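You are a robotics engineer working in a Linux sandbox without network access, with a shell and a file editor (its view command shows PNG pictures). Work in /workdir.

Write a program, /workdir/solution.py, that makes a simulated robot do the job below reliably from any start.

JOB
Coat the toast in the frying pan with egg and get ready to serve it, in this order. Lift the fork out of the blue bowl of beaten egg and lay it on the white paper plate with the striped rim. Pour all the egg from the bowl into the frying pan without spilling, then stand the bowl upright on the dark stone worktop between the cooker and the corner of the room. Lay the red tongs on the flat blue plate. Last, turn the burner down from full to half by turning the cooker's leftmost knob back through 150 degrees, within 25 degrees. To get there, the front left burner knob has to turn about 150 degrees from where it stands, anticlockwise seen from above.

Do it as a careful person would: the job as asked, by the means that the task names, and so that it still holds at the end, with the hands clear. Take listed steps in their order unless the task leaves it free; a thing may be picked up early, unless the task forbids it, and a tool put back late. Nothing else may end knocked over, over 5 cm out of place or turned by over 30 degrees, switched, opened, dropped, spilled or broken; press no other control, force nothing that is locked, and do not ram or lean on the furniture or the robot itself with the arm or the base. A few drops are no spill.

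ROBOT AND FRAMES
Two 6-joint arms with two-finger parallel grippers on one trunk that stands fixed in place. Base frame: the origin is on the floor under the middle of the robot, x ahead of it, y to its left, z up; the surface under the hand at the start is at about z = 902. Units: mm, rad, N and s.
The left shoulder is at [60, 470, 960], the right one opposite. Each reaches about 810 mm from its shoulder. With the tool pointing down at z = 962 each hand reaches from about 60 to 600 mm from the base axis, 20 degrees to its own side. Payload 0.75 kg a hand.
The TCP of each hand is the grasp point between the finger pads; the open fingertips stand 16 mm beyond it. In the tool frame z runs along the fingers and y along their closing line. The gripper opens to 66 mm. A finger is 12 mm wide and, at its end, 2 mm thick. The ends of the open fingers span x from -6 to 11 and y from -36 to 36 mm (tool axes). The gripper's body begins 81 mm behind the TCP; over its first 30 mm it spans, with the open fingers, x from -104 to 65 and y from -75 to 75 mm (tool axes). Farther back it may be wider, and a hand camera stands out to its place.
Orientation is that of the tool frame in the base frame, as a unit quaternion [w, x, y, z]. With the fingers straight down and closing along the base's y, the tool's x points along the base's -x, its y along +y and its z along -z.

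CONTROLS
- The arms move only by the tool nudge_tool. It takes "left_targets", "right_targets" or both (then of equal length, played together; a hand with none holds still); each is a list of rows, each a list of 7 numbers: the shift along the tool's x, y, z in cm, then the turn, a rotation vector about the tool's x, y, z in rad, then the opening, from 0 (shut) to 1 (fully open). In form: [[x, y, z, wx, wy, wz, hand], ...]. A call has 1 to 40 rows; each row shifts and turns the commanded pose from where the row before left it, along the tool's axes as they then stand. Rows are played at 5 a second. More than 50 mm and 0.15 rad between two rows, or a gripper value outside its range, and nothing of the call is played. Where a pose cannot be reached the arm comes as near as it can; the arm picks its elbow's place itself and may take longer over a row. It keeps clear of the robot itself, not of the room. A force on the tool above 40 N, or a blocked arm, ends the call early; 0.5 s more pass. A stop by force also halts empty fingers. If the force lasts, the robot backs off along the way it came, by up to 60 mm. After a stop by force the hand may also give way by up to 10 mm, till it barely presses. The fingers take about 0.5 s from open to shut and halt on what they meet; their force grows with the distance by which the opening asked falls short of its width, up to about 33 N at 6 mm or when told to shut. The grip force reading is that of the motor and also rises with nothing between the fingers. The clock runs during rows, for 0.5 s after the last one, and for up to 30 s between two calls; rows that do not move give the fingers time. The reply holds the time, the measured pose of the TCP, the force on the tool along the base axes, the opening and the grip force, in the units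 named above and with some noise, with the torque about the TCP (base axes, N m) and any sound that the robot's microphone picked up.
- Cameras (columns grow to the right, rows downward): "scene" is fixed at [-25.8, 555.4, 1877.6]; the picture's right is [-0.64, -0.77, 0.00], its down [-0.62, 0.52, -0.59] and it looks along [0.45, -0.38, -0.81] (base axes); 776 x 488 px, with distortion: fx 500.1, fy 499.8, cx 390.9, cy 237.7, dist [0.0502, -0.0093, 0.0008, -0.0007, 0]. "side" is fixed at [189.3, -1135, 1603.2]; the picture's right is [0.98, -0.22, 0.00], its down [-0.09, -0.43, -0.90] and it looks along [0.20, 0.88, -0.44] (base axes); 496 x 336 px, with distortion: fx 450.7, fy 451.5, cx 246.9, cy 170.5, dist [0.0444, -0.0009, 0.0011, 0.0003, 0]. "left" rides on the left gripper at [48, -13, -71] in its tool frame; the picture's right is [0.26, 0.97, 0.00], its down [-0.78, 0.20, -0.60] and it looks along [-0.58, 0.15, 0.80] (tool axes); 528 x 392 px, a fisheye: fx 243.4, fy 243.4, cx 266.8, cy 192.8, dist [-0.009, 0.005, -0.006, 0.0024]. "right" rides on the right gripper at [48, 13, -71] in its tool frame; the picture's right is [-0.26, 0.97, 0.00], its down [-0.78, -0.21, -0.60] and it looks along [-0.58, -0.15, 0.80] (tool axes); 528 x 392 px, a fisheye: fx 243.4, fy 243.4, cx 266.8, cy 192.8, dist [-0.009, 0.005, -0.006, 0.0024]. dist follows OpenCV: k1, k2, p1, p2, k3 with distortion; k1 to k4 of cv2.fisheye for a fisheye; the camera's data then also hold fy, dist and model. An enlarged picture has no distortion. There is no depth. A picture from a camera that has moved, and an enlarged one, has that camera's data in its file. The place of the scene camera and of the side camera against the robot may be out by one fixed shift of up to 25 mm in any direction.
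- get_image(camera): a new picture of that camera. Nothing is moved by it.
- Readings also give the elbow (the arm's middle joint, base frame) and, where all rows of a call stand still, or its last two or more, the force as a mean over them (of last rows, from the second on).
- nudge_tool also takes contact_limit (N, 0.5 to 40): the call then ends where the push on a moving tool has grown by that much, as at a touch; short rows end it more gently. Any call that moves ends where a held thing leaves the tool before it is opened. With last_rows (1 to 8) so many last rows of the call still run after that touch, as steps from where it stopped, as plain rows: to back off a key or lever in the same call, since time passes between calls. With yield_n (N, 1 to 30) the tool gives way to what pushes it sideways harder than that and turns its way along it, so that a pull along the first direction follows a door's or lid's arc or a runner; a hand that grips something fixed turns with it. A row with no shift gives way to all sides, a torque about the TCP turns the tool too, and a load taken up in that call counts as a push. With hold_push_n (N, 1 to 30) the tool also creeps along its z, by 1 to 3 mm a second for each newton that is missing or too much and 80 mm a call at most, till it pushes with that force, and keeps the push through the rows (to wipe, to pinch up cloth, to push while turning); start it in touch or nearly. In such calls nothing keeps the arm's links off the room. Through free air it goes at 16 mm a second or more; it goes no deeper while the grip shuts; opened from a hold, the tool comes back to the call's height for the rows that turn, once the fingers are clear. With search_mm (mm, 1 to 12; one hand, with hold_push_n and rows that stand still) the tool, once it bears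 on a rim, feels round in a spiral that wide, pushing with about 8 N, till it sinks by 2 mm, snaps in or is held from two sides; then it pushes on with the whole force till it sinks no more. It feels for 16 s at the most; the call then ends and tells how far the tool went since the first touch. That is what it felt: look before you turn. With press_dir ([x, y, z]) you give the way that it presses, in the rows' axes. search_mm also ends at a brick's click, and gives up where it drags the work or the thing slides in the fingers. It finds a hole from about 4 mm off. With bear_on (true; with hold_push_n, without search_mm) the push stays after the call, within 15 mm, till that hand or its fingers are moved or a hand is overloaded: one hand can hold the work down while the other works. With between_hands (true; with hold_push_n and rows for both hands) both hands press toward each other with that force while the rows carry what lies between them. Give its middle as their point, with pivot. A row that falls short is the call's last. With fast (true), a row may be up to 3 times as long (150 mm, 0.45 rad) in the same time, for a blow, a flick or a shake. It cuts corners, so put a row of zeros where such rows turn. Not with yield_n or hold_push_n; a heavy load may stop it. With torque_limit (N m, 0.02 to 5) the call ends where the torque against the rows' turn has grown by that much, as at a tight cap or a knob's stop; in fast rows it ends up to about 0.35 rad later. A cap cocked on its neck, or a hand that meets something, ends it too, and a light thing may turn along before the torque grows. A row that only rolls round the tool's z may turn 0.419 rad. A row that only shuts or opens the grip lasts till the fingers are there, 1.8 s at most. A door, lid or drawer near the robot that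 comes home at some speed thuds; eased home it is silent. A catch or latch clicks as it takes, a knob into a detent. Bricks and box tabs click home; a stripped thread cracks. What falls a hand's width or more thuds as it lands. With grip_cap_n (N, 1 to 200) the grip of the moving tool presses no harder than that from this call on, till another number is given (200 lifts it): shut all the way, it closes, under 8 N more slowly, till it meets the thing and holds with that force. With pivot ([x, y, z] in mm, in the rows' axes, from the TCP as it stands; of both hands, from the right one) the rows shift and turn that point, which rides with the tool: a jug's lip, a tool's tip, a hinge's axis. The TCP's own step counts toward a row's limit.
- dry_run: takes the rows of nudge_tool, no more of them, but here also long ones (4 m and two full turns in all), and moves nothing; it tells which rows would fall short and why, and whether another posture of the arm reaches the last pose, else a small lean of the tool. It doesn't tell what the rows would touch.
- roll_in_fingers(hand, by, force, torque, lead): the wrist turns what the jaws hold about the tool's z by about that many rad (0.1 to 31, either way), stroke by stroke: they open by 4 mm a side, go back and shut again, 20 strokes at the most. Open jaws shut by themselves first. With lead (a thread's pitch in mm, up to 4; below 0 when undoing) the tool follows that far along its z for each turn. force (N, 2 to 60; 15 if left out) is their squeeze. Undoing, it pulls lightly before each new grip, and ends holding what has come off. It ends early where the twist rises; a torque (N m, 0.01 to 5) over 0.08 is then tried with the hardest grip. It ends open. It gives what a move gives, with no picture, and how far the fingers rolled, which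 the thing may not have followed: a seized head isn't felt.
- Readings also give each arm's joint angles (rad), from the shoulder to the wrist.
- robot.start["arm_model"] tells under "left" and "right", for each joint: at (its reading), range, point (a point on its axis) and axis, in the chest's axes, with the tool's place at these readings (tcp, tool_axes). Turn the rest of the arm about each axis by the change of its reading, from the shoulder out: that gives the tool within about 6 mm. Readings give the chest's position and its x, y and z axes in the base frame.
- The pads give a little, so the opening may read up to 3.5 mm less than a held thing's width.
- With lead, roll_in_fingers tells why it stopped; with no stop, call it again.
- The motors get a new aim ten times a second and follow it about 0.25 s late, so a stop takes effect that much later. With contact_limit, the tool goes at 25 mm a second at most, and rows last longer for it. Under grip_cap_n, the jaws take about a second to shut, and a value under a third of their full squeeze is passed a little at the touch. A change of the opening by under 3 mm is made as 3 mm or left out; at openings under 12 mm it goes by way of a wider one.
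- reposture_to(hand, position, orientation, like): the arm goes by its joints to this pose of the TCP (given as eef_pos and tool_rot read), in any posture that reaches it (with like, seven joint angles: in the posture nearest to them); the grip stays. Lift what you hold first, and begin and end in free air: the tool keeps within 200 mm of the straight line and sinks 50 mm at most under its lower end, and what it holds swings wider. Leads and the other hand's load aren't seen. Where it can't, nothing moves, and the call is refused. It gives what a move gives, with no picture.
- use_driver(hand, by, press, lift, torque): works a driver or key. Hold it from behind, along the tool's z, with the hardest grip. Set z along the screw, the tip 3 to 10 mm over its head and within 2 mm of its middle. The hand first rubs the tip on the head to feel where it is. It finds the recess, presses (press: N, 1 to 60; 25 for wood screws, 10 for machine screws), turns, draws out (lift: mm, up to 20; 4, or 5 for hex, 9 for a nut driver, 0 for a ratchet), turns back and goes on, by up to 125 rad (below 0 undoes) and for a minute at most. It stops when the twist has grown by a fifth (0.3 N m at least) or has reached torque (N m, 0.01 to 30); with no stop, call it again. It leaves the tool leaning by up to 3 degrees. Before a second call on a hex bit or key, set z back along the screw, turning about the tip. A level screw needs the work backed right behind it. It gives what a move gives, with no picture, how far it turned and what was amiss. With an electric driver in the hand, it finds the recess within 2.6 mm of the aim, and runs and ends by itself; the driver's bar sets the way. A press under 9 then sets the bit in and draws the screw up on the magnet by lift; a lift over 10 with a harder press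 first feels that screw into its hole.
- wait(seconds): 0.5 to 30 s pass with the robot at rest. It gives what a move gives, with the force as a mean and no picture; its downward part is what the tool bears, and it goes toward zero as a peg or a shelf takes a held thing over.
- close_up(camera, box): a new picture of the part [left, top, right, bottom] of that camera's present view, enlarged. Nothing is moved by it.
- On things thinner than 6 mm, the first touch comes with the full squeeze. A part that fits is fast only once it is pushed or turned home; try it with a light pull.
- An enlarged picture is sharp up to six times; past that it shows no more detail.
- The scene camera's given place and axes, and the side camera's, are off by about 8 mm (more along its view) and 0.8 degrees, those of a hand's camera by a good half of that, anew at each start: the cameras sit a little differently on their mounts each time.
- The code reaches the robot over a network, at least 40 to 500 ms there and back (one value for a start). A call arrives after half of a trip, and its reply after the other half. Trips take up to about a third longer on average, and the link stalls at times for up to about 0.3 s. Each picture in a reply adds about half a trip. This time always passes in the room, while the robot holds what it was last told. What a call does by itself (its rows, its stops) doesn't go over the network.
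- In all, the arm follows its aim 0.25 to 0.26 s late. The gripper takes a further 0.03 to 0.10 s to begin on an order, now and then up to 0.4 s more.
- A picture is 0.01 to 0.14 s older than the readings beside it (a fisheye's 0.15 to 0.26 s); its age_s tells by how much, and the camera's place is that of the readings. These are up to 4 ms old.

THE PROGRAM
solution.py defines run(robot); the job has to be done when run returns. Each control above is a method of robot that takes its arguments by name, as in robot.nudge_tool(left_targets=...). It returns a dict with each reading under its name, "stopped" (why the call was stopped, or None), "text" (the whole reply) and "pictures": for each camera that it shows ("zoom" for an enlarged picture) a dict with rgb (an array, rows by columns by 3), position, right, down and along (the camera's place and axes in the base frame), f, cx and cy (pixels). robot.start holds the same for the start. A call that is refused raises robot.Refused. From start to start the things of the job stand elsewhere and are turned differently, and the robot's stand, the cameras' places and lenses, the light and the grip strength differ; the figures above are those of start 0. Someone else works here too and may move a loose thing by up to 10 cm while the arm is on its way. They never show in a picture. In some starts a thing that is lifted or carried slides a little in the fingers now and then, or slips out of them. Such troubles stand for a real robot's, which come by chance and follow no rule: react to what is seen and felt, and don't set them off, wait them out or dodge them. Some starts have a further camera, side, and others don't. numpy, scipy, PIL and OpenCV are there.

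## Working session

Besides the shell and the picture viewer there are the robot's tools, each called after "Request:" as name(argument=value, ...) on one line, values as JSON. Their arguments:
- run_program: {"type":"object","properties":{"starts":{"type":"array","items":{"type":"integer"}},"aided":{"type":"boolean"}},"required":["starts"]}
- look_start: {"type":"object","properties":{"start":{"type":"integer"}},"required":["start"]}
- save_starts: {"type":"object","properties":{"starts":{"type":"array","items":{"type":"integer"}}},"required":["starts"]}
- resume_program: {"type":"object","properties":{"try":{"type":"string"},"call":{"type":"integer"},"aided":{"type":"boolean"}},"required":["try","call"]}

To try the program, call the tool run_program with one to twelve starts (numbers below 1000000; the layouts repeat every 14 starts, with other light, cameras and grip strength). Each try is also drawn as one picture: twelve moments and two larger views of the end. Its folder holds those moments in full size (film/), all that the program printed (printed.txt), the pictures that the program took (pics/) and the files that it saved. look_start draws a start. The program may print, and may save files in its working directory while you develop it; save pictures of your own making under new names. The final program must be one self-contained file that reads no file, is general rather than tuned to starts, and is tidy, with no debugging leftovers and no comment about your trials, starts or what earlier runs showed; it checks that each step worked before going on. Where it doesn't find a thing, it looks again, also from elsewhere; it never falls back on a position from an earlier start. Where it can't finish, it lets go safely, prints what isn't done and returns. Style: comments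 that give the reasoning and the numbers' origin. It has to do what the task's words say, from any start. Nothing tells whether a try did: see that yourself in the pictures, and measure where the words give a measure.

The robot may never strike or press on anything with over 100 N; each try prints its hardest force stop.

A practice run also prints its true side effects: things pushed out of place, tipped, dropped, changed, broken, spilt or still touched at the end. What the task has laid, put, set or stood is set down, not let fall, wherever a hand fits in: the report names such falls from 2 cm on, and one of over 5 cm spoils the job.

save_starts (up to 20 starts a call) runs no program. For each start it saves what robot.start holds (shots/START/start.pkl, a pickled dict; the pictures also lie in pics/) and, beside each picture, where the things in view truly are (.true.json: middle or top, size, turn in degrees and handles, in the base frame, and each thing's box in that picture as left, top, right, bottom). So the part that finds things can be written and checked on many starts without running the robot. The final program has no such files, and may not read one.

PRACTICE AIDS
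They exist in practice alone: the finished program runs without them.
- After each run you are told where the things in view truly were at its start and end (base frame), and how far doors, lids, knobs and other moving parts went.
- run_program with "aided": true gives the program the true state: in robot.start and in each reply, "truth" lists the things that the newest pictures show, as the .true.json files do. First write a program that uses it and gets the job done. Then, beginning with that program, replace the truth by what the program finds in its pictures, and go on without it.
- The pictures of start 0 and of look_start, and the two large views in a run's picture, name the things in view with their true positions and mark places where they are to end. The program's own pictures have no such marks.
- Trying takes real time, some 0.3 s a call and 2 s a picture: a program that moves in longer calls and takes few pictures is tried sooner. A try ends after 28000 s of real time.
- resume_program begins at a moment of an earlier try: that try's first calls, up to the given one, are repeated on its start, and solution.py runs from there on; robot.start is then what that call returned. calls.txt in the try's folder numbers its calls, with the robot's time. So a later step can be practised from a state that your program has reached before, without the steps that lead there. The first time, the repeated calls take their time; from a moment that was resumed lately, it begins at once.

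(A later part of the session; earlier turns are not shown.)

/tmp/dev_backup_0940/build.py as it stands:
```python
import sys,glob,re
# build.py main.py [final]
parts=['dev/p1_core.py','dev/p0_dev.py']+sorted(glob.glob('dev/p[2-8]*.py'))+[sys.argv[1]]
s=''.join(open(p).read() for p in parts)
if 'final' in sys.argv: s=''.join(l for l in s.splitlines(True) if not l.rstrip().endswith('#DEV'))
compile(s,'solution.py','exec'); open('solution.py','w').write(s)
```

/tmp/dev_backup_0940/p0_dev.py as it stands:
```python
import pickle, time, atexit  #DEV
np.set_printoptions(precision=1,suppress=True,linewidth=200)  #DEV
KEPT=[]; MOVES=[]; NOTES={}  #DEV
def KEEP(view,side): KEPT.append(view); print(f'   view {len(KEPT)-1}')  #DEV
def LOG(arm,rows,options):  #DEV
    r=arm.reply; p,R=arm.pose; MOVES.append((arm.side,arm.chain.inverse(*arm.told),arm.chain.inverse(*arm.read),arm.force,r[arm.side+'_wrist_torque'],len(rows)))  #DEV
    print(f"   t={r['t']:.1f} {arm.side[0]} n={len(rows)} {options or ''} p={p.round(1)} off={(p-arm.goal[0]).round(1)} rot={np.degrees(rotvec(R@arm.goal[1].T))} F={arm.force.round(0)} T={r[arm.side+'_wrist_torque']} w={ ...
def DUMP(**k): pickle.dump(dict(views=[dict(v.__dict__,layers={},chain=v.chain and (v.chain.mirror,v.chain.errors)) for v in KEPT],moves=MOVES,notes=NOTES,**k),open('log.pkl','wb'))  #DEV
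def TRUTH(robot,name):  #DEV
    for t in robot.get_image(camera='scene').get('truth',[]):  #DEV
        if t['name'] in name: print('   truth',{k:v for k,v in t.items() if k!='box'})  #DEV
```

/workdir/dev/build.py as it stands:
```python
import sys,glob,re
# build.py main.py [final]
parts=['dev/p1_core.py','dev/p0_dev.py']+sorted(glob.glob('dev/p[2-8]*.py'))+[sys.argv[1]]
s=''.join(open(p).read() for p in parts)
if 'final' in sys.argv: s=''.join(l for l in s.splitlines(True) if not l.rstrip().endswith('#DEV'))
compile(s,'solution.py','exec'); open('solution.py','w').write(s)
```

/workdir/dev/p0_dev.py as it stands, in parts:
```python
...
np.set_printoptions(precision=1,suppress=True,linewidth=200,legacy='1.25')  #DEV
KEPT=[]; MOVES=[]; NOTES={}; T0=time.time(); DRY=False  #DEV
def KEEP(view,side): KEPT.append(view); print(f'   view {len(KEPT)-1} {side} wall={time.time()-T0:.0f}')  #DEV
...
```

```bash
cd /workdir && cat dev/p4_plan.py dev/p5_move.py
```

```text
# ---------------------------------------------------------------- planning round the things

def hand_points(arm, pose):
    """Points that outline the hand behind its fingers, and the forearm; the task's sizes, refined by pictures."""
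    side = 13 * arm.chain.mirror
    own = np.vstack([box_points((-15, 28), (-76, -38, 0, 38, 76), (-78, -100)),  # the fingers' rail
                     box_points((45, 66), (side - 16, side + 16), (-70, -95)),  # the camera
                     box_points((-110, -70), (-22, 22), (-98, -140)),  # the bracket opposite it
                     box_points((-35, 35), (-40, 40), (-135, -170, -215))])  # the wrist
    elbow, wrist = arm.chain.forward(arm.chain.readings(*pose))[2:]
    return np.vstack([placed(pose, own), np.linspace(wrist, elbow, 6) - 35 * UP])


def finger_points(pose, opening):
    finger = FINGER.reshape(-1, 3) + [0, opening / 2, 0]
    return placed(pose, np.vstack([finger, finger * [1, -1, 1]]))


def lack(value, wanted):
    return max(0.0, wanted - value)


class Room:
    """The worktop's height and where each thing was last seen; None if it wasn't yet, or is in the hand."""

    def __init__(self):
        self.top = 902.0  # the task's figure; the true height is then measured by the rims
        self.bowl = self.paper = self.plate = self.pan = self.handle = self.knob = None

    def posts(self):
        """Upright cylinders that hold what stands on the worktop: centres, radii, heights."""
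        line = handle_line(self.pan, self.handle.yaw, np.linspace(PAN_R, HANDLE_REACH - 12, 14))
        posts = [(self.pan.at, PAN_R, PAN_H)] + [(p, 17, p[2] - self.pan.at[2] + PAN_H + 9) for p in line]
        posts += [(plate.at, r, 38) for plate, r in ((self.paper, PAPER_R), (self.plate, PLATE_R)) if plate]
        if self.bowl:
            posts.append((self.bowl.at, BOWL_R, BOWL_H))
            posts += [(self.bowl.at + s * 85 * level(self.bowl.ears), EAR_R - 85, BOWL_H) for s in (-1, 1)]
        return (np.array(column) for column in zip(*posts))

    def rise(self, points, gap):
        """How far the points have to be raised to pass gap mm above and beside all that stands on the worktop."""
        centres, radii, heights = self.posts()
        over = level_gap(points[:, None], centres) < radii + gap
        return (self.top + (over * heights).max(1) + gap - points[:, 2]).max()

    def clearance(self, points, but=None):
        """The points' least distance from the things on the worktop, but for one, and from those along the wall."""
        centres, radii, heights = self.posts()
        distance = np.hypot((level_gap(points[:, None], centres) - radii).clip(0),
                            (points[:, 2:] - self.top - heights).clip(0))
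        if but:
            distance = distance[:, level_gap(centres, but.at) > 0]
        return min(distance.min(), self.from_wall(points))

    def from_wall(self, points):
        """How far the points stay in front of the tall things along the wall, which begin 430 mm behind the knob."""
        return self.knob.at[0] + 430 - points[:, 0].max() if self.knob else np.inf

    def comfort(self, arm, pose, lift=0.0):
        """A cost that grows as the hand nears things or the arm nears its limits, at this pose and lift mm above."""
        spare = min(arm.chain.margin(*pose), arm.chain.margin(*raised(pose, lift)))
        points = hand_points(arm, pose)
        gap = min(self.clearance(points), points[:, 2].min() - self.top)
        return np.inf if spare < 5 or gap < 10 else 2 * lack(spare, 40) + 2 * lack(gap, 30)


HOVER = 80.0  # above a grip: the fingertips then clear the bowl's rim by 30 mm


def lying(thing):
    return thing.at, Rz(thing.yaw)


def best_lay(arm, room, kind, grip, plate, yaw_now):
    """The cost and the pose of a long thing laid across the middle of a plate, at the heading that suits best."""
    at, best = at_height(plate.at, room.top + kind.height + kind.on_plate), (np.inf, None)
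    for roll in rad([0, -15, 15]):  # rolled about its length it still lies down flat, and the arm reaches farther
        for yaw in rad(np.arange(-180, 180, 15)):
            pose = at, Rz(yaw) @ turn([roll, 0, 0])
            cost = 100 * abs(roll) + 6 * abs(wrap(yaw - yaw_now))
            if cost < best[0]:
                cost += 2 * lack(room.clearance(placed(pose, kind.points), plate), 35)
                best = min(best, (cost + room.comfort(arm, compose(pose, grip), 50), pose), key=lambda b: b[0])
    return best


def best_grip(arm, room, kind, thing, plate):
    """The tool's pose in a long thing's frame: closing across it, and leaned along it as far as the reach asks."""
    options = []
    for lean in rad([0, -12, 12, -24, 24, -36, 36]):
        for flip in (0, np.pi):
            R = tool_down(flip, lean)
            grip = np.array([kind.grip_at, 0, 0]) - kind.depth * R[:, 2], R
            pose = compose(lying(thing), grip)
            cost = 25 * abs(lean) + 3 * abs(arm.chain.readings(*pose)[5]) + room.comfort(arm, pose, HOVER)
            options.append((cost, grip))
    best = np.inf, None
    for cost, grip in sorted(options, key=lambda o: o[0]):
        if cost < best[0]:
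            best = min(best, (cost + best_lay(arm, room, kind, grip, plate, thing.yaw)[0], grip),
                       key=lambda b: b[0])
    if best[0] == np.inf:
        raise Failed(f"the {kind.name} or the plate is out of reach")
    return best[1]


LIP_R, WALL_FLARE = 88.0, rad(13)
EAR_FREE = rad(42)  # from an ear's middle, for the fingers and for the stream: its 22 degrees and 30 mm of rim
LAST_TILT = rad(100)  # past 77 degrees the wall slopes down to the lip


def bowl_points(ears):
    """The bowl's outline in its own frame, with its ears at this heading."""
    corners = ears + rad([-12, 12, 168, 192])
    return np.vstack([BOWL_BODY[::3], EAR_R * level(corners) - 5 * UP, [[0, 0, -BOWL_H]]])


def rim_grip(lean, flip):
    """The tool astride the wall, 12 mm below the rim, leaned along the wall so that the wrist can stay back."""
    return (np.array([LIP_R - 1, 12 * np.sin(lean), -12]),
            Ry(WALL_FLARE) @ turn([lean, 0, 0]) @ Rz(np.pi / 2 + flip) @ DOWN)


def pour_pose(arm, room, grip, points, pour, tilt):
    """The bowl's pose at a tilt, as low as it may be, and the height of its lip above the worktop.

    pour is the heading of the stream, the lip's place round the rim from the grip, and how far from the pan's
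    middle towards the shoulder the stream lands.
    """
    towards, lip_at, short = pour
    home = unit(at_height(arm.chain.shoulder - room.pan.at, 0))
    # Egg starts to run at about 30 degrees; before that the bowl may stay nearer, where the arm reaches better.
    # The stream carries some 15 mm beyond the lip.
    lip = room.pan.at + home * (short + np.interp(tilt, rad([0, 22]), [55, 0])) - 15 * level(towards)
    tipped = turn(tilt * level(towards + np.pi / 2))
    bowl = at_height(lip, room.top) - tipped @ (LIP_R * level(towards)), tipped @ Rz(towards - lip_at)
    height = max(room.rise(placed(bowl, points), 24),
                 room.rise(hand_points(arm, compose(raised(bowl, 80), grip)) - 80 * UP, 30))
    return raised(bowl, height), height


def pour_cost(arm, room, grip, pour):
    """Low where the arm has reach to spare and the egg falls a short way onto the middle of the toast."""
    spare, gap, fall, points = np.inf, np.inf, 0.0, BOWL_BODY[::3]
    for tilt in rad([22, 100, 0, 44, 66, 88]):
        bowl, height = pour_pose(arm, room, grip, points, pour, tilt)
        tool = compose(bowl, grip)
        spare = min(spare, arm.chain.margin(*tool))
        gap = min(gap, room.clearance(np.vstack([placed(bowl, points), hand_points(arm, tool)])))
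        fall = max(fall, height - np.interp(tilt, rad([0, 22, 44, 100]), [200, 130, 105, 120]))
        if spare < 5 or gap < 10 or fall > 50:
            return np.inf
    return 2 * lack(spare, 40) + fall + 0.4 * pour[2]


def pours_for(arm, room, grip):
    """For each place of the lip round the rim, the best pour with this grip, as (cost, pour)."""
    best = []
    for lip_at in rad([-135, -120, -105, -90, -75, 75, 90, 105, 120, 135]):
        # The bowl stays on the pan's left or far side, so that the right camera sees the pan under it.
        rough = [(towards, lip_at, 45.0) for towards in rad(np.arange(-210, -14, 15))]
        cost, pour = min((pour_cost(arm, room, grip, pour), pour) for pour in rough)
        if cost < np.inf:
            best.append(min((pour_cost(arm, room, grip, pour[:2] + (s,)), pour[:2] + (s,)) for s in (0, 15, 30, 45)))
    return best


def best_pour(arm, room, grip, ears, pours, bowl):
    """The cheapest of these pours that misses the ears and to which the bowl can be carried level from its pose."""
    best = np.inf, None
    for cost, pour in sorted(pours):
        if cost < best[0] and abs(wrap(pour[1] - ears, np.pi)) > EAR_FREE:
            start = pour_pose(arm, room, grip, BOWL_BODY[::3], pour, 0.0)[0]
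            spare = min(arm.chain.margin(*compose(between(bowl, start, s), grip)) for s in np.arange(0.1, 1, 0.2))
            angle = apart(bowl, start)[1]
            if spare > 5 and angle < rad(120):
                best = min(best, (cost + 2 * lack(spare, 40) + 8 * angle, pour))
    return best


def best_rim_grip(arm, room):
    """Where round the rim and how to take the bowl so that it can be poured: (heading, grip)."""
    best, lifted = (np.inf, None, None), SimpleNamespace(**vars(room))
    for lean in rad([-40, -30, 30, 40]):
        for flip in (0, np.pi):
            grip = rim_grip(lean, flip)
            bowl, room.bowl = room.bowl, None
            pours = pours_for(arm, room, grip)
            for yaw in rad(np.arange(-180, 180, 10)):
                if abs(wrap(yaw - bowl.ears, np.pi)) > EAR_FREE:
                    pose, room.bowl = (bowl.at, Rz(yaw)), bowl
                    cost = room.comfort(arm, compose(pose, grip), HOVER) + 20 * abs(lean)
                    room.bowl = None
                    if cost < best[0]:
                        cost += best_pour(arm, room, grip, bowl.ears - yaw, pours, raised(pose, HOVER))[0]
                        best = min(best, (cost, yaw, grip), key=lambda b: b[0])
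            room.bowl = bowl
    SAY('rim grip', best[0], best[1] is not None and np.degrees(best[1]), best[2] and best[2][0])  #DEV
    if best[0] == np.inf:
        raise Failed("no grip on the bowl reaches over the pan")
    return best[1:]


def best_stand(arm, room):
    """The pose in which the held bowl is to stand on the worktop.

    The stone begins 100 mm left of the knob, and its front strip is free up to 350 mm behind the knob. The bowl's
    foot is 78 mm in radius, so it is kept 25 mm or more inside those bounds.
    """
    best, now = (np.inf, None), compose(arm.pose, invert(arm.held.grip))
    for x, y, _ in box_points((190, 215, 240), np.arange(205, 480, 25), [0]):
        for yaw in rad(np.arange(-180, 180, 15)):
            pose = at_height(room.knob.at + [x, y, 0], room.top + BOWL_H), Rz(yaw)
            angle = abs(wrap(yaw - heading(now[1][:, 0])))
            cost = 0.1 * np.hypot(x - 215, y - 230) + 8 * angle
            if cost < best[0] and angle < rad(120):
                gap = room.clearance(placed(pose, arm.held.points))
                if gap > 10:
                    cost += 2 * lack(gap, 35) + room.comfort(arm, compose(pose, arm.held.grip), HOVER)
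                    best = min(best, (cost, pose), key=lambda b: b[0])
    if best[0] == np.inf:
        raise Failed("no free place for the bowl is within reach")
    return best[1]


KNOB_OPENING = 34.0  # the bar is 15 mm thick


def best_turn(arm, room, by):
    """The tool's poses for turning the knob's bar by this angle, with the way in before and the way out after.

    The pan's handle may overhang the knob at the height of the fingers' rail. The tool then leans away from it
    and spins about its own axis, while its pads rock on the bar.
    """
    knob, best = room.knob, (np.inf, None)
    angles = knob.pointer + np.linspace(0, by, int(abs(by) / rad(12)) + 2)
    for lean, lean_to, flip in box_points(rad([0, 8, 16, 24]), rad(np.arange(0, 360, 30)), (0, np.pi)):
        if 60 * lean > best[0] or (lean_to and not lean):
            continue
        # The pads meet the bar 7 mm below its top; the fingertips then stay 4 mm above the knob's round base.
        contact = knob.at + (BAR_H - 7) * knob.axes[:, 2]
        poses = [(contact - 9 * R[:, 2], R) for R in (knob.axes @ tool_down(a + flip, lean, lean_to) for a in angles)]
        way_in, way_out = ([(p - back * R[:, 2], R) for back in (25, 50, 100)] for p, R in (poses[0], poses[-1]))
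        poses = way_in[::-1] + poses + way_out
        rolls = [arm.chain.readings(*pose)[5] for pose in poses]
        spare = min(arm.chain.margin(*pose) for pose in poses)
        points = [finger_points(pose, KNOB_OPENING) for pose in poses[:4] + poses[-4:]]
        points += [np.vstack([hand_points(arm, pose), finger_points(pose, 15)]) for pose in poses]
        gap = room.clearance(np.vstack(points))
        if spare > 5 and gap > 6 and np.ptp(rolls) < abs(by) + 1:  # the last joint mustn't pass its end
            cost = 60 * lean + 2 * lack(spare, 30) + 3 * lack(gap, 22)
            if cost < best[0]: NOTES['turn'] = (cost, np.degrees(lean), np.degrees(lean_to), flip, spare, gap)  #DEV
            best = min(best, (cost, poses), key=lambda b: b[0])
    if best[0] == np.inf:
        raise Failed("the pan's handle is in the way of the knob")
    SAY('turn', np.degrees(by), np.array(NOTES['turn']))  #DEV
    return best[1]


# ---------------------------------------------------------------- getting about and looking

def travel(arm, room, goal, gap=35.0, **pace):
    """Go to a pose, lifting on the way as far as it takes for the hand and its load to pass over everything."""
    stops, path, lifts = [arm.pose, goal], [], []
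    joints = [arm.chain.readings(*pose) for pose in stops]
    if abs(joints[1][5] - joints[0][5]) > rad(150):  # the short way round might pass the last joint's end
        stops.insert(1, arm.chain.forward(np.mean(joints, axis=0))[:2])
    for a, b in zip(stops, stops[1:]):
        n = int(max(apart(a, b) / [29, 0.115])) + 1  # about a row at the usual pace
        path += [between(a, b, k / n) for k in range(n + 1)]
    for k, pose in enumerate(path):
        points = np.vstack([hand_points(arm, pose), finger_points(pose, arm.opening)])
        if arm.held:
            points = np.vstack([points, placed(compose(pose, invert(arm.held.grip)), arm.held.points)])
        back = np.array([-lack(room.from_wall(points), 10), 0, 0])
        path[k] = pose[0] + back, pose[1]
        lifts.append(max(0.0, room.rise(points + back, gap)))
    path = [drawn_in(arm, raised(pose, lift)) for pose, lift in zip(path, ndimage.maximum_filter1d(lifts, 3))]
    arm.move(path + [goal], **pace)


def drawn_in(arm, pose):
    """The pose, drawn in level towards the shoulder where the arm would be within 20 mm of straight."""
    w = pose[0] - HAND * pose[1][:, 2] - arm.chain.shoulder
    excess = norm(w[:2]) - np.sqrt(max((UPPER_LEN + FOREARM - 20) ** 2 - w[2] ** 2, 1e4))
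    return pose[0] - max(0.0, excess) * unit(at_height(w, 0)), pose[1]


# The left hand's round (the right one's is its mirror image): place above the surface, and yaw, lean and the
# lean's heading in degrees. It stays 200 mm up, and turns and leans every way so that each joint's error shows.
ROUND = [((330, 130, 230), (0, 0, 0)), ((400, 90, 230), (-20, 20, -20)), ((470, 60, 210), (-40, 35, -40)),
         ((440, 170, 220), (-10, 40, -85)), ((450, 260, 210), (-60, 0, 0)), ((460, 270, 200), (0, 0, 0)),
         ((450, 300, 220), (55, 10, 0)), ((480, 330, 190), (-10, 40, -10)), ((440, 430, 220), (10, 35, 70)),
         ((480, 520, 210), (10, 10, 10)), ((380, 400, 250), (0, 0, 0))]
ROUND_SHIFTS = [(0, 0, 0), (-30, 20, 20), (-15, -20, 40)]
GAZE = unit([-0.31, 0.0, 0.95])  # in the tool's axes: where the camera sees most beside and between the fingers


def look_round(arm, room, shift):
    views, m = [], -arm.chain.mirror
    for (x, y, z), (yaw, lean, lean_to) in ROUND:
        place = np.array([x, m * y, room.top + z]) + shift
        arm.move([(place, tool_down(m * rad(yaw), rad(lean), m * rad(lean_to)))], speed=200, spin=0.7)
        views.append(arm.look())
    return views


def get_bearings(arm, room):
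    """Calibrate an arm on a round of pictures, and on further rounds if too few points of the room fit."""
    views = []
    for shift in ROUND_SHIFTS:
        views += look_round(arm, room, shift)
        fitting = calibrate(arm.chain, views)
        SAY(arm.side, fitting, np.degrees(arm.chain.errors[:6]).round(2).tolist(), arm.chain.errors[6:9])  #DEV
        if (fitting >= 12).sum() >= 8 and np.abs(arm.chain.errors[:6]).max() < rad(12):
            return views
        arm.chain.adopt(np.zeros(12))
        for view in views:
            view.place()
    raise Failed(f"the {arm.side} camera's pictures don't fit together")


def first_sight(arm, room, views, name, find):
    """The best sighting of a thing in the pictures of a round; further rounds are added until there is one."""
    fresh = views
    for shift in ROUND_SHIFTS[1:] + [None]:
        thing = max(filter(None, map(find, fresh)), key=lambda t: t.score, default=None)
        if thing:
            SAY(name, thing)  #DEV
            return thing
        if shift:
            fresh = look_round(arm, room, shift)
            views += fresh
    raise Failed(f"the {name} is not to be seen")


def viewpoint(arm, target, distance, aside=0.0, lean=0.0):
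    """A pose that shows the target from a distance, facing aside from straight out; it leans as the reach asks."""
    facing = heading(target - arm.chain.shoulder) + aside
    camera = np.array([48.0, 13 * arm.chain.mirror, -71.0])
    for lean in np.arange(lean, rad(70), rad(5)):
        R = tool_down(facing, lean, facing)
        pose = target - R @ (camera + distance * GAZE), R
        if arm.chain.margin(*pose) > 35:
            break
    return drawn_in(arm, pose)


def look_for(arm, room, name, find, near, distance):
    """Find a thing again near where it was: from straight on, from both sides, and at last on a whole round."""
    arm.opening = FULL_OPEN
    for farther, aside in (0, 0.0), (0, 0.0), (60, 0.6), (60, -0.6), (0, 0.0):
        travel(arm, room, viewpoint(arm, near, distance + farther, aside))
        thing = find(arm.look(), near)
        SAY(name, thing)  #DEV
        if thing and level_gap(thing.at, near) < 40:  # farther off it was seen from the side, and less exactly
            return thing
        if thing:
            near = thing.at
        elif aside < 0:
            near = first_sight(arm, room, [], name, lambda view: find(view, near)).at
    raise Failed(f"the {name} is not to be seen")


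def look_at_knob(arm, room):
    """See the knob along its axis, or from beside that where glare or the pan's handle hides its marks."""
    arm.opening = FULL_OPEN
    # The knobs are on the cooker's front, a hand's length nearer than the pan's rim.
    near = room.knob.at if room.knob else at_height(room.pan.at - [PAN_R + 120, -50, 0], room.top - 20)
    for facing, shift in (0, 0), (0, 0), (-35, 0), (35, 0), (0, 120), (0, -120), (-60, 0):
        aside = rad(facing) - heading(near - arm.chain.shoulder)
        travel(arm, room, viewpoint(arm, near + [0, shift, 0], 260, aside, rad(7)))
        view = arm.look()
        lamp = find_lamp(view, room.top, near, 40 + 200 * (room.knob is None))
        near = lamp.at - PANEL @ MARKS[0] if lamp and not room.knob else near
        knob = find_knob(view, near)
        SAY('knob', lamp, knob and (knob.at, np.degrees(knob.pointer), knob.score), norm(find_knob.debug[0], axis=1))  #DEV
        if knob:
            room.knob, room.handle = knob, find_handle(view, room.pan) or room.handle
            return
    raise Failed("the knob is not to be seen")


def park(arm, room):
    arm.opening = FULL_OPEN
    travel(arm, room, (arm.chain.shoulder * [0, 0.8, 0] + [300, 0, room.top + 230], DOWN))
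```

```bash
cd /workdir && cat dev/main.py
```

```text
# ---------------------------------------------------------------- taking and putting down

def take(arm, pose, opening, held):
    """From HOVER above: come down on a thing, shut the fingers, and lift it a little to see that it comes along."""
    arm.opening = opening
    for height, speed in (35, 80), (0, 50):
        arm.move([raised(pose, height)], speed=speed)
        arm.settle()
    arm.grip(0.0, rows=3)
    held.taken_at, arm.held = pose, held
    try:
        arm.move([raised(pose, 20)], speed=40)
    except Slipped:
        arm.grip(opening)
        arm.move([raised(pose, HOVER)], speed=80)
        raise


def put_down(arm, pose, opening):
    """Lower the held thing until it rests, with the tool at about this pose; then let go and rise."""
    arm.move([raised(pose, 15)], speed=70)
    arm.settle()
    # The aim lies 5 mm too deep, so that the thing surely rests; the soft joints make some 7 N of that.
    arm.follow([raised(pose, -5)], speed=25, free=False)
    arm.held = None
    arm.grip(opening, rows=2)
    arm.move([raised(pose, HOVER)], speed=80)


# The long things. height: of the gripped part above the worktop, and on_plate: more when their ends rest on a
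# plate's rim. grip_at: along them from the middle, at their balance. depth: from the TCP down to the gripped part.
FORK = SimpleNamespace(name="fork", find=find_fork, plate="paper", find_plate=find_paper_plate, height=FORK_H,
                       on_plate=10.0, grip_at=0.0, depth=5.0, opening=30.0, seen_from=190.0,
                       points=box_points((-68, 0, 68), (-11, 11), [-19]))
TONGS = SimpleNamespace(name="tongs", find=find_tongs, plate="plate", find_plate=find_blue_plate, height=TONGS_H,
                        on_plate=14.0, grip_at=-30.0, depth=8.0, opening=FULL_OPEN, seen_from=270.0,
                        points=np.array([[u, s * (23 + 0.107 * u), -15] for u in range(-140, 141, 40) for s in (-1, 1)]))


def spot(view, room, kind, near):
    """Find the fork or the tongs in a picture: on their plate, in the egg, or else on the bare top."""
    plate = getattr(room, kind.plate)
    if level_gap(near, plate.at) < 150:
        plate = kind.find_plate(view, room.top, plate.at, 130)
        if plate:
            setattr(room, kind.plate, plate)
            thing = kind.find(view, room.top + kind.on_plate, plate.at, 60)
            if thing:
                return thing
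    if kind is FORK and level_gap(near, room.bowl.at) < 150:
        bowl = find_bowl(view, room.top, room.bowl.at, 130)
        if bowl:
            room.bowl = bowl
            thing = find_fork(view, room.top, bowl.at, 45, in_egg=True)
            if thing or level_gap(near, bowl.at) < BOWL_R:
                return thing
    return kind.find(view, room.top, near, 130)


def pick_up(arm, room, kind, thing):
    """Take a long thing, unless it is no longer where it was seen; says whether it did."""
    grip = best_grip(arm, room, kind, thing, getattr(room, kind.plate))
    travel(arm, room, raised(compose(lying(thing), grip), HOVER), gap=25)
    now = spot(arm.look(), room, kind, thing.at)
    SAY('grip', grip[0], 'hover', now)  #DEV
    if not now or level_gap(now.at, thing.at) > 25 or abs(wrap(now.yaw - thing.yaw, np.pi)) > rad(15):
        return False
    # From here the fingers hide one end, so this picture tells the place across the thing better than along it.
    along = level(thing.yaw)
    pose = now.at - along * (along @ (now.at - thing.at)), Rz(thing.yaw + wrap(now.yaw - thing.yaw, np.pi))
    take(arm, compose(pose, grip), kind.opening, Thing(grip=grip, points=kind.points, opening=kind.opening))
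    return True


def put_on_plate(arm, room, kind):
    """Carry the held thing over its plate, follow the plate if it was moved meanwhile, and lay the thing down."""
    plate, grip = getattr(room, kind.plate), arm.held.grip
    for _ in range(4):
        cost, pose = best_lay(arm, room, kind, grip, plate, heading(compose(arm.pose, invert(grip))[1][:, 0]))
        SAY('lay', cost, pose and np.degrees(heading(pose[1][:, 0])))  #DEV
        if cost == np.inf:
            break
        travel(arm, room, raised(compose(pose, grip), 50), gap=25)
        seen = kind.find_plate(arm.look(), room.top, plate.at, 130)
        SAY('plate', seen)  #DEV
        if seen and level_gap(seen.at, plate.at) < 20:
            setattr(room, kind.plate, seen)
            return put_down(arm, compose((at_height(seen.at, pose[0][2]), pose[1]), grip), kind.opening)
        plate = seen or look_past_load(arm, room, kind, plate)
        setattr(room, kind.plate, plate)
    put_back(arm, room)  # to be taken anew, with a grip that suits the plate's new place


def look_past_load(arm, room, kind, plate):
    """The shut fingers hide much of the picture, so look from higher up with the plate well to one side of them."""
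    p, R = arm.pose
    for side in (-1, 1):
        travel(arm, room, drawn_in(arm, (p + 110 * UP + 90 * side * R[:, 1] + 40 * unit(at_height(R[:, 0], 0)), R)))
        seen = kind.find_plate(arm.look(), room.top, plate.at, 150)
        SAY('plate from above', seen)  #DEV
        if seen:
            return seen
    return plate


def put_back(arm, room):
    travel(arm, room, raised(arm.held.taken_at, HOVER), gap=25, speed=80, spin=0.3)
    put_down(arm, arm.held.taken_at, arm.held.opening)


def lay_on_plate(arm, room, kind, near):
    """Take the thing and lay it on its plate, again if need be, until it is seen to lie there."""
    for _ in range(7):
        thing = look_for(arm, room, kind.name, lambda view, near: spot(view, room, kind, near), near, kind.seen_from)
        if level_gap(thing.at, getattr(room, kind.plate).at) < 30:
            return
        try:
            if pick_up(arm, room, kind, thing):
                put_on_plate(arm, room, kind)
                thing = Thing(at=at_height(arm.pose[0], thing.at[2]))
            near = thing.at
        except Slipped:
            near = at_height(arm.pose[0], thing.at[2])
            SAY('slipped', near)  #DEV
    raise Failed(f"the {kind.name} won't stay on the plate")


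# ---------------------------------------------------------------- the steps

def survey(left, right, room):
    """Calibrate both arms and find the things, each in the pictures of the arm that is to work there."""
    for arm in left, right:
        views = get_bearings(arm, room)
        ahead = np.array([520, -200 * arm.chain.mirror, 0])  # the middle of what the arm reaches

        def sight(name, find):
            return first_sight(arm, room, views, name, lambda view: find(view, room.top, ahead, 480))

        if arm is left:
            room.bowl = sight("bowl", find_bowl)
            room.top = room.bowl.at[2] - BOWL_H
            room.paper, room.pan = sight("paper plate", find_paper_plate), sight("pan", find_pan)
            room.handle = first_sight(arm, room, views, "pan's handle", lambda view: find_handle(view, room.pan))
            look_at_knob(arm, room)
            park(arm, room)
        else:
            room.plate = sight("blue plate", find_blue_plate)
            room.tongs = first_sight(arm, room, views, "tongs",
                                     lambda view: find_tongs(view, room.top, room.plate.at, 280))


def find_bowl_again(arm, room):
    room.bowl = look_for(arm, room, "bowl", lambda view, near: find_bowl(view, room.top, near, 150), room.bowl.at, 200)


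def lay_fork(left, right, room):
    find_bowl_again(left, room)
    room.top = room.bowl.at[2] - BOWL_H
    lay_on_plate(left, room, FORK, at_height(room.bowl.at, room.top + FORK_H))


def lift_bowl(arm, room):
    for _ in range(5):
        find_bowl_again(arm, room)
        yaw, grip = best_rim_grip(arm, room)
        travel(arm, room, raised(compose((room.bowl.at, Rz(yaw)), grip), HOVER), gap=25)
        now = find_bowl(arm.look(), room.top, room.bowl.at, 40)
        SAY('hover', now)  #DEV
        if now and level_gap(now.at, room.bowl.at) < 8:
            bowl, ears = room.bowl, room.bowl.ears - yaw
            try:
                room.bowl = None
                return take(arm, compose((bowl.at, Rz(yaw)), grip), 36.0,
                            Thing(grip=grip, points=bowl_points(ears), ears=ears, opening=36.0))
            except Slipped:
                room.bowl = bowl
    raise Failed("the bowl can't be gripped")


def watch_pan(arm, room, aside=0.0):
    """Put the right camera where it sees the pan and what is held over it, with the hand 250 mm from both."""
    travel(arm, room, viewpoint(arm, room.pan.at + 40 * UP, 350, rad(25) + aside, rad(40)))
    return arm.look()


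def check_held_bowl(arm, view):
    """See how the bowl sits in the fingers. If it has slid or swung there, take that as the grip; says whether."""
    grip = arm.held.grip
    bowl = compose(arm.pose, invert(grip))
    for swing in 0.0, -0.3, 0.3:
        about_grip = compose((grip[0], turn([swing, 0, 0])), (-grip[0], np.eye(3)))
        seen = fit_held_bowl(view, compose(bowl, about_grip))
        if seen:
            # The fingers pin the wall, so only its slide and its swing count. Under 6 mm and 6 degrees those are
            # no more than the two arms' frames differ by.
            p, R = compose(invert(bowl), seen)
            slide, tilt = (p + R @ grip[0] - grip[0])[2], rotvec(R) * [1, 1, 0]
            SAY('held bowl', p, slide, np.degrees(tilt))  #DEV
            if abs(slide) < 6 and norm(tilt) < rad(6):
                return False
            now = compose((grip[0] + slide * UP, turn(tilt)), (-grip[0], np.eye(3)))
            arm.held.grip = compose(invert(now), grip)
            return True
    SAY('held bowl not seen')  #DEV
    return False


def carry_to_pan(left, right, room):
    """Bring the bowl level to where the pour starts, until neither the pan nor the grip is seen to have changed."""
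    for aside in 0.0, 0.0, -0.4, 0.3, 0.0:
        held = left.held
        bowl = compose(left.pose, invert(held.grip))
        cost, pour = best_pour(left, room, held.grip, held.ears, pours_for(left, room, held.grip),
                               (at_height(bowl[0], room.top + BOWL_H + HOVER), Rz(heading(bowl[1][:, 0]))))
        SAY('pour', cost, pour and (np.degrees(pour[:2]), pour[2]))  #DEV
        if cost == np.inf:
            return None
        start = pour_pose(left, room, held.grip, held.points, pour, 0.0)[0]
        travel(left, room, compose(start, held.grip), gap=24, speed=70, spin=0.3)  # slowly: the egg mustn't slop
        left.settle(5)
        view = watch_pan(right, room, aside) if aside else right.look()
        changed, pan = check_held_bowl(left, view), find_pan(view, room.top, room.pan.at, 130)
        SAY('pan', pan)  #DEV
        if pan and level_gap(pan.at, room.pan.at) > 15:
            room.pan, room.handle = pan, find_handle(view, pan) or room.handle
        elif pan and not changed:
            return pour
    raise Failed("the pan is not to be seen")


def tip_bowl(left, right, room, pour):
    """Tip the bowl about its lip, let it run out, and tip it back."""
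    def poses(tilts):
        return [compose(pour_pose(left, room, left.held.grip, left.held.points, pour, tilt)[0], left.held.grip)
                for tilt in tilts]

    tilts = np.linspace(0, LAST_TILT, 19)
    if DRY: tilts = tilts / 12  #DEV
    # In stages, so that the joints' lag is learned afresh; the slow pace keeps the stream thin.
    for stage in np.array_split(tilts[1:], 5):
        left.move(poses(stage), speed=60, spin=0.16, rest=0)
    left.move([left.goal], rest=10)
    right.look()  #DEV
    left.move(poses(tilts[-2::-2]), speed=100, spin=0.5)


def pour_egg(left, right, room):
    watch_pan(right, room)
    for _ in range(3):
        if not left.held:
            lift_bowl(left, room)
        try:
            pour = carry_to_pan(left, right, room)
            if not pour:  # the pan was moved to where this grip doesn't reach
                stand_bowl(left, right, room)
                continue
            tip_bowl(left, right, room, pour)
        except Slipped:
            room.bowl = Thing(at=at_height(left.pose[0], room.top + BOWL_H), ears=0.0)
            continue
        floor = compose(compose(left.pose, invert(left.held.grip)), (-50 * UP, np.eye(3)))
        view = right.look()
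        check_held_bowl(left, view)
        left_in_bowl = egg_share(left.look(), floor, 65)
        in_pan = egg_share(view, (at_height(room.pan.at, room.top + 12), np.eye(3)), 90)
        SAY('egg', left_in_bowl, in_pan)  #DEV
        if DRY: return  #DEV
        if not left_in_bowl > 0.15 and in_pan > 0.2:
            return
    raise Failed("the egg isn't all in the pan")


def stand_bowl(left, right, room):
    """Stand the bowl on the worktop, and see that it stands there."""
    try:
        pose, held = best_stand(left, room), left.held
        SAY('stand', pose[0], np.degrees(heading(pose[1][:, 0])))  #DEV
        travel(left, room, raised(compose(pose, held.grip), 50), gap=24, speed=90, spin=0.4)
        put_down(left, compose(pose, held.grip), held.opening)
        room.bowl = Thing(at=pose[0], ears=heading(pose[1][:, 0]) + held.ears)
    except Slipped:
        room.bowl = Thing(at=at_height(left.pose[0], room.top + BOWL_H), ears=0.0)
    find_bowl_again(left, room)
    if room.bowl.at[1] < room.knob.at[1] + 100 + 78 or abs(room.bowl.at[2] - room.top - BOWL_H) > 10:
        raise Failed("the bowl doesn't stand on the worktop")


def lay_tongs(left, right, room):
    lay_on_plate(right, room, TONGS, room.tongs.at)
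    park(right, room)


def turn_knob(left, right, room):
    """Turn the knob by 150 degrees, and correct until its pointer is seen within 8 of that."""
    look_at_knob(left, room)
    target = room.knob.pointer + rad(150)
    for _ in range(4):
        poses = best_turn(left, room, wrap(target - room.knob.pointer))
        travel(left, room, poses[0], gap=20)
        left.opening = KNOB_OPENING
        for pose in poses[2:4]:
            left.move([pose], speed=60)
            left.settle()
        left.grip(0.0, rows=3)
        if 8 < left.width < 24:  # else the fingers have missed the bar, or hold the round base
            left.follow(poses[4:-3], spin=0.5, free=False)
            way_out = [(left.pose[0] - back * left.pose[1][:, 2], left.pose[1]) for back in (25, 100)]
        else:
            way_out = poses[2::-1]
        left.grip(KNOB_OPENING, rows=2)
        left.move(way_out, speed=80)
        look_at_knob(left, room)
        if abs(wrap(target - room.knob.pointer)) < rad(8):
            return
    if abs(wrap(target - room.knob.pointer)) > rad(20):
        raise Failed("the knob doesn't follow the fingers")


STEPS = [("finding the things", survey), ("laying the fork on the paper plate", lay_fork),
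         ("pouring the egg into the pan", pour_egg), ("standing the bowl on the worktop", stand_bowl),
         ("laying the tongs on the blue plate", lay_tongs), ("turning the burner down", turn_knob)]


def let_go(arm, room):
    """Put back whatever the hand still holds, and take the hand out of the way."""
    if arm.held:
        put_back(arm, room)
    if room.handle:
        park(arm, room)


def run(robot):
    left, right, room = Arm(robot, "left"), Arm(robot, "right"), Room()
    for number, (name, step) in enumerate(STEPS):
        try:
            SAY('STEP', name)  #DEV
            step(left, right, room)
        except (Failed, robot.Refused) as trouble:
            print(f"Stopped while {name}: {trouble}.")
            print("Not done:", "; ".join(name for name, _ in STEPS[number:]))
            break
    for arm in left, right:
        try:
            let_go(arm, room)
        except (Failed, Slipped, robot.Refused) as trouble:
            print(f"The {arm.side} hand could not be taken clear: {trouble}")
_run = run  #DEV
def run(robot):  #DEV
    try: _run(robot)  #DEV
    except Exception: traceback.print_exc()  #DEV
    finally: DUMP()  #DEV
```

```bash
cd /workdir && sed -i 's/DRY=False/DRY=True/' dev/p0_dev.py && sed -i 's/self.bowl = self.paper = self.plate = self.pan = self.handle = self.knob = None/self.bowl = self.paper = self.plate = self.tongs = self.pan = self.handle = self.knob = None/; s/best, lifted = (np.inf, None, None), SimpleNamespace(\*\*vars(room))/best = np.inf, None, None/' dev/p4_plan.py && python3 dev/build.py dev/main.py && python3 -c "import solution" && nproc && free -g
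```

```text
2
               total        used        free      shared  buff/cache   available
Mem:               3           0           3           0           0           3
Swap:              0           0           0
```

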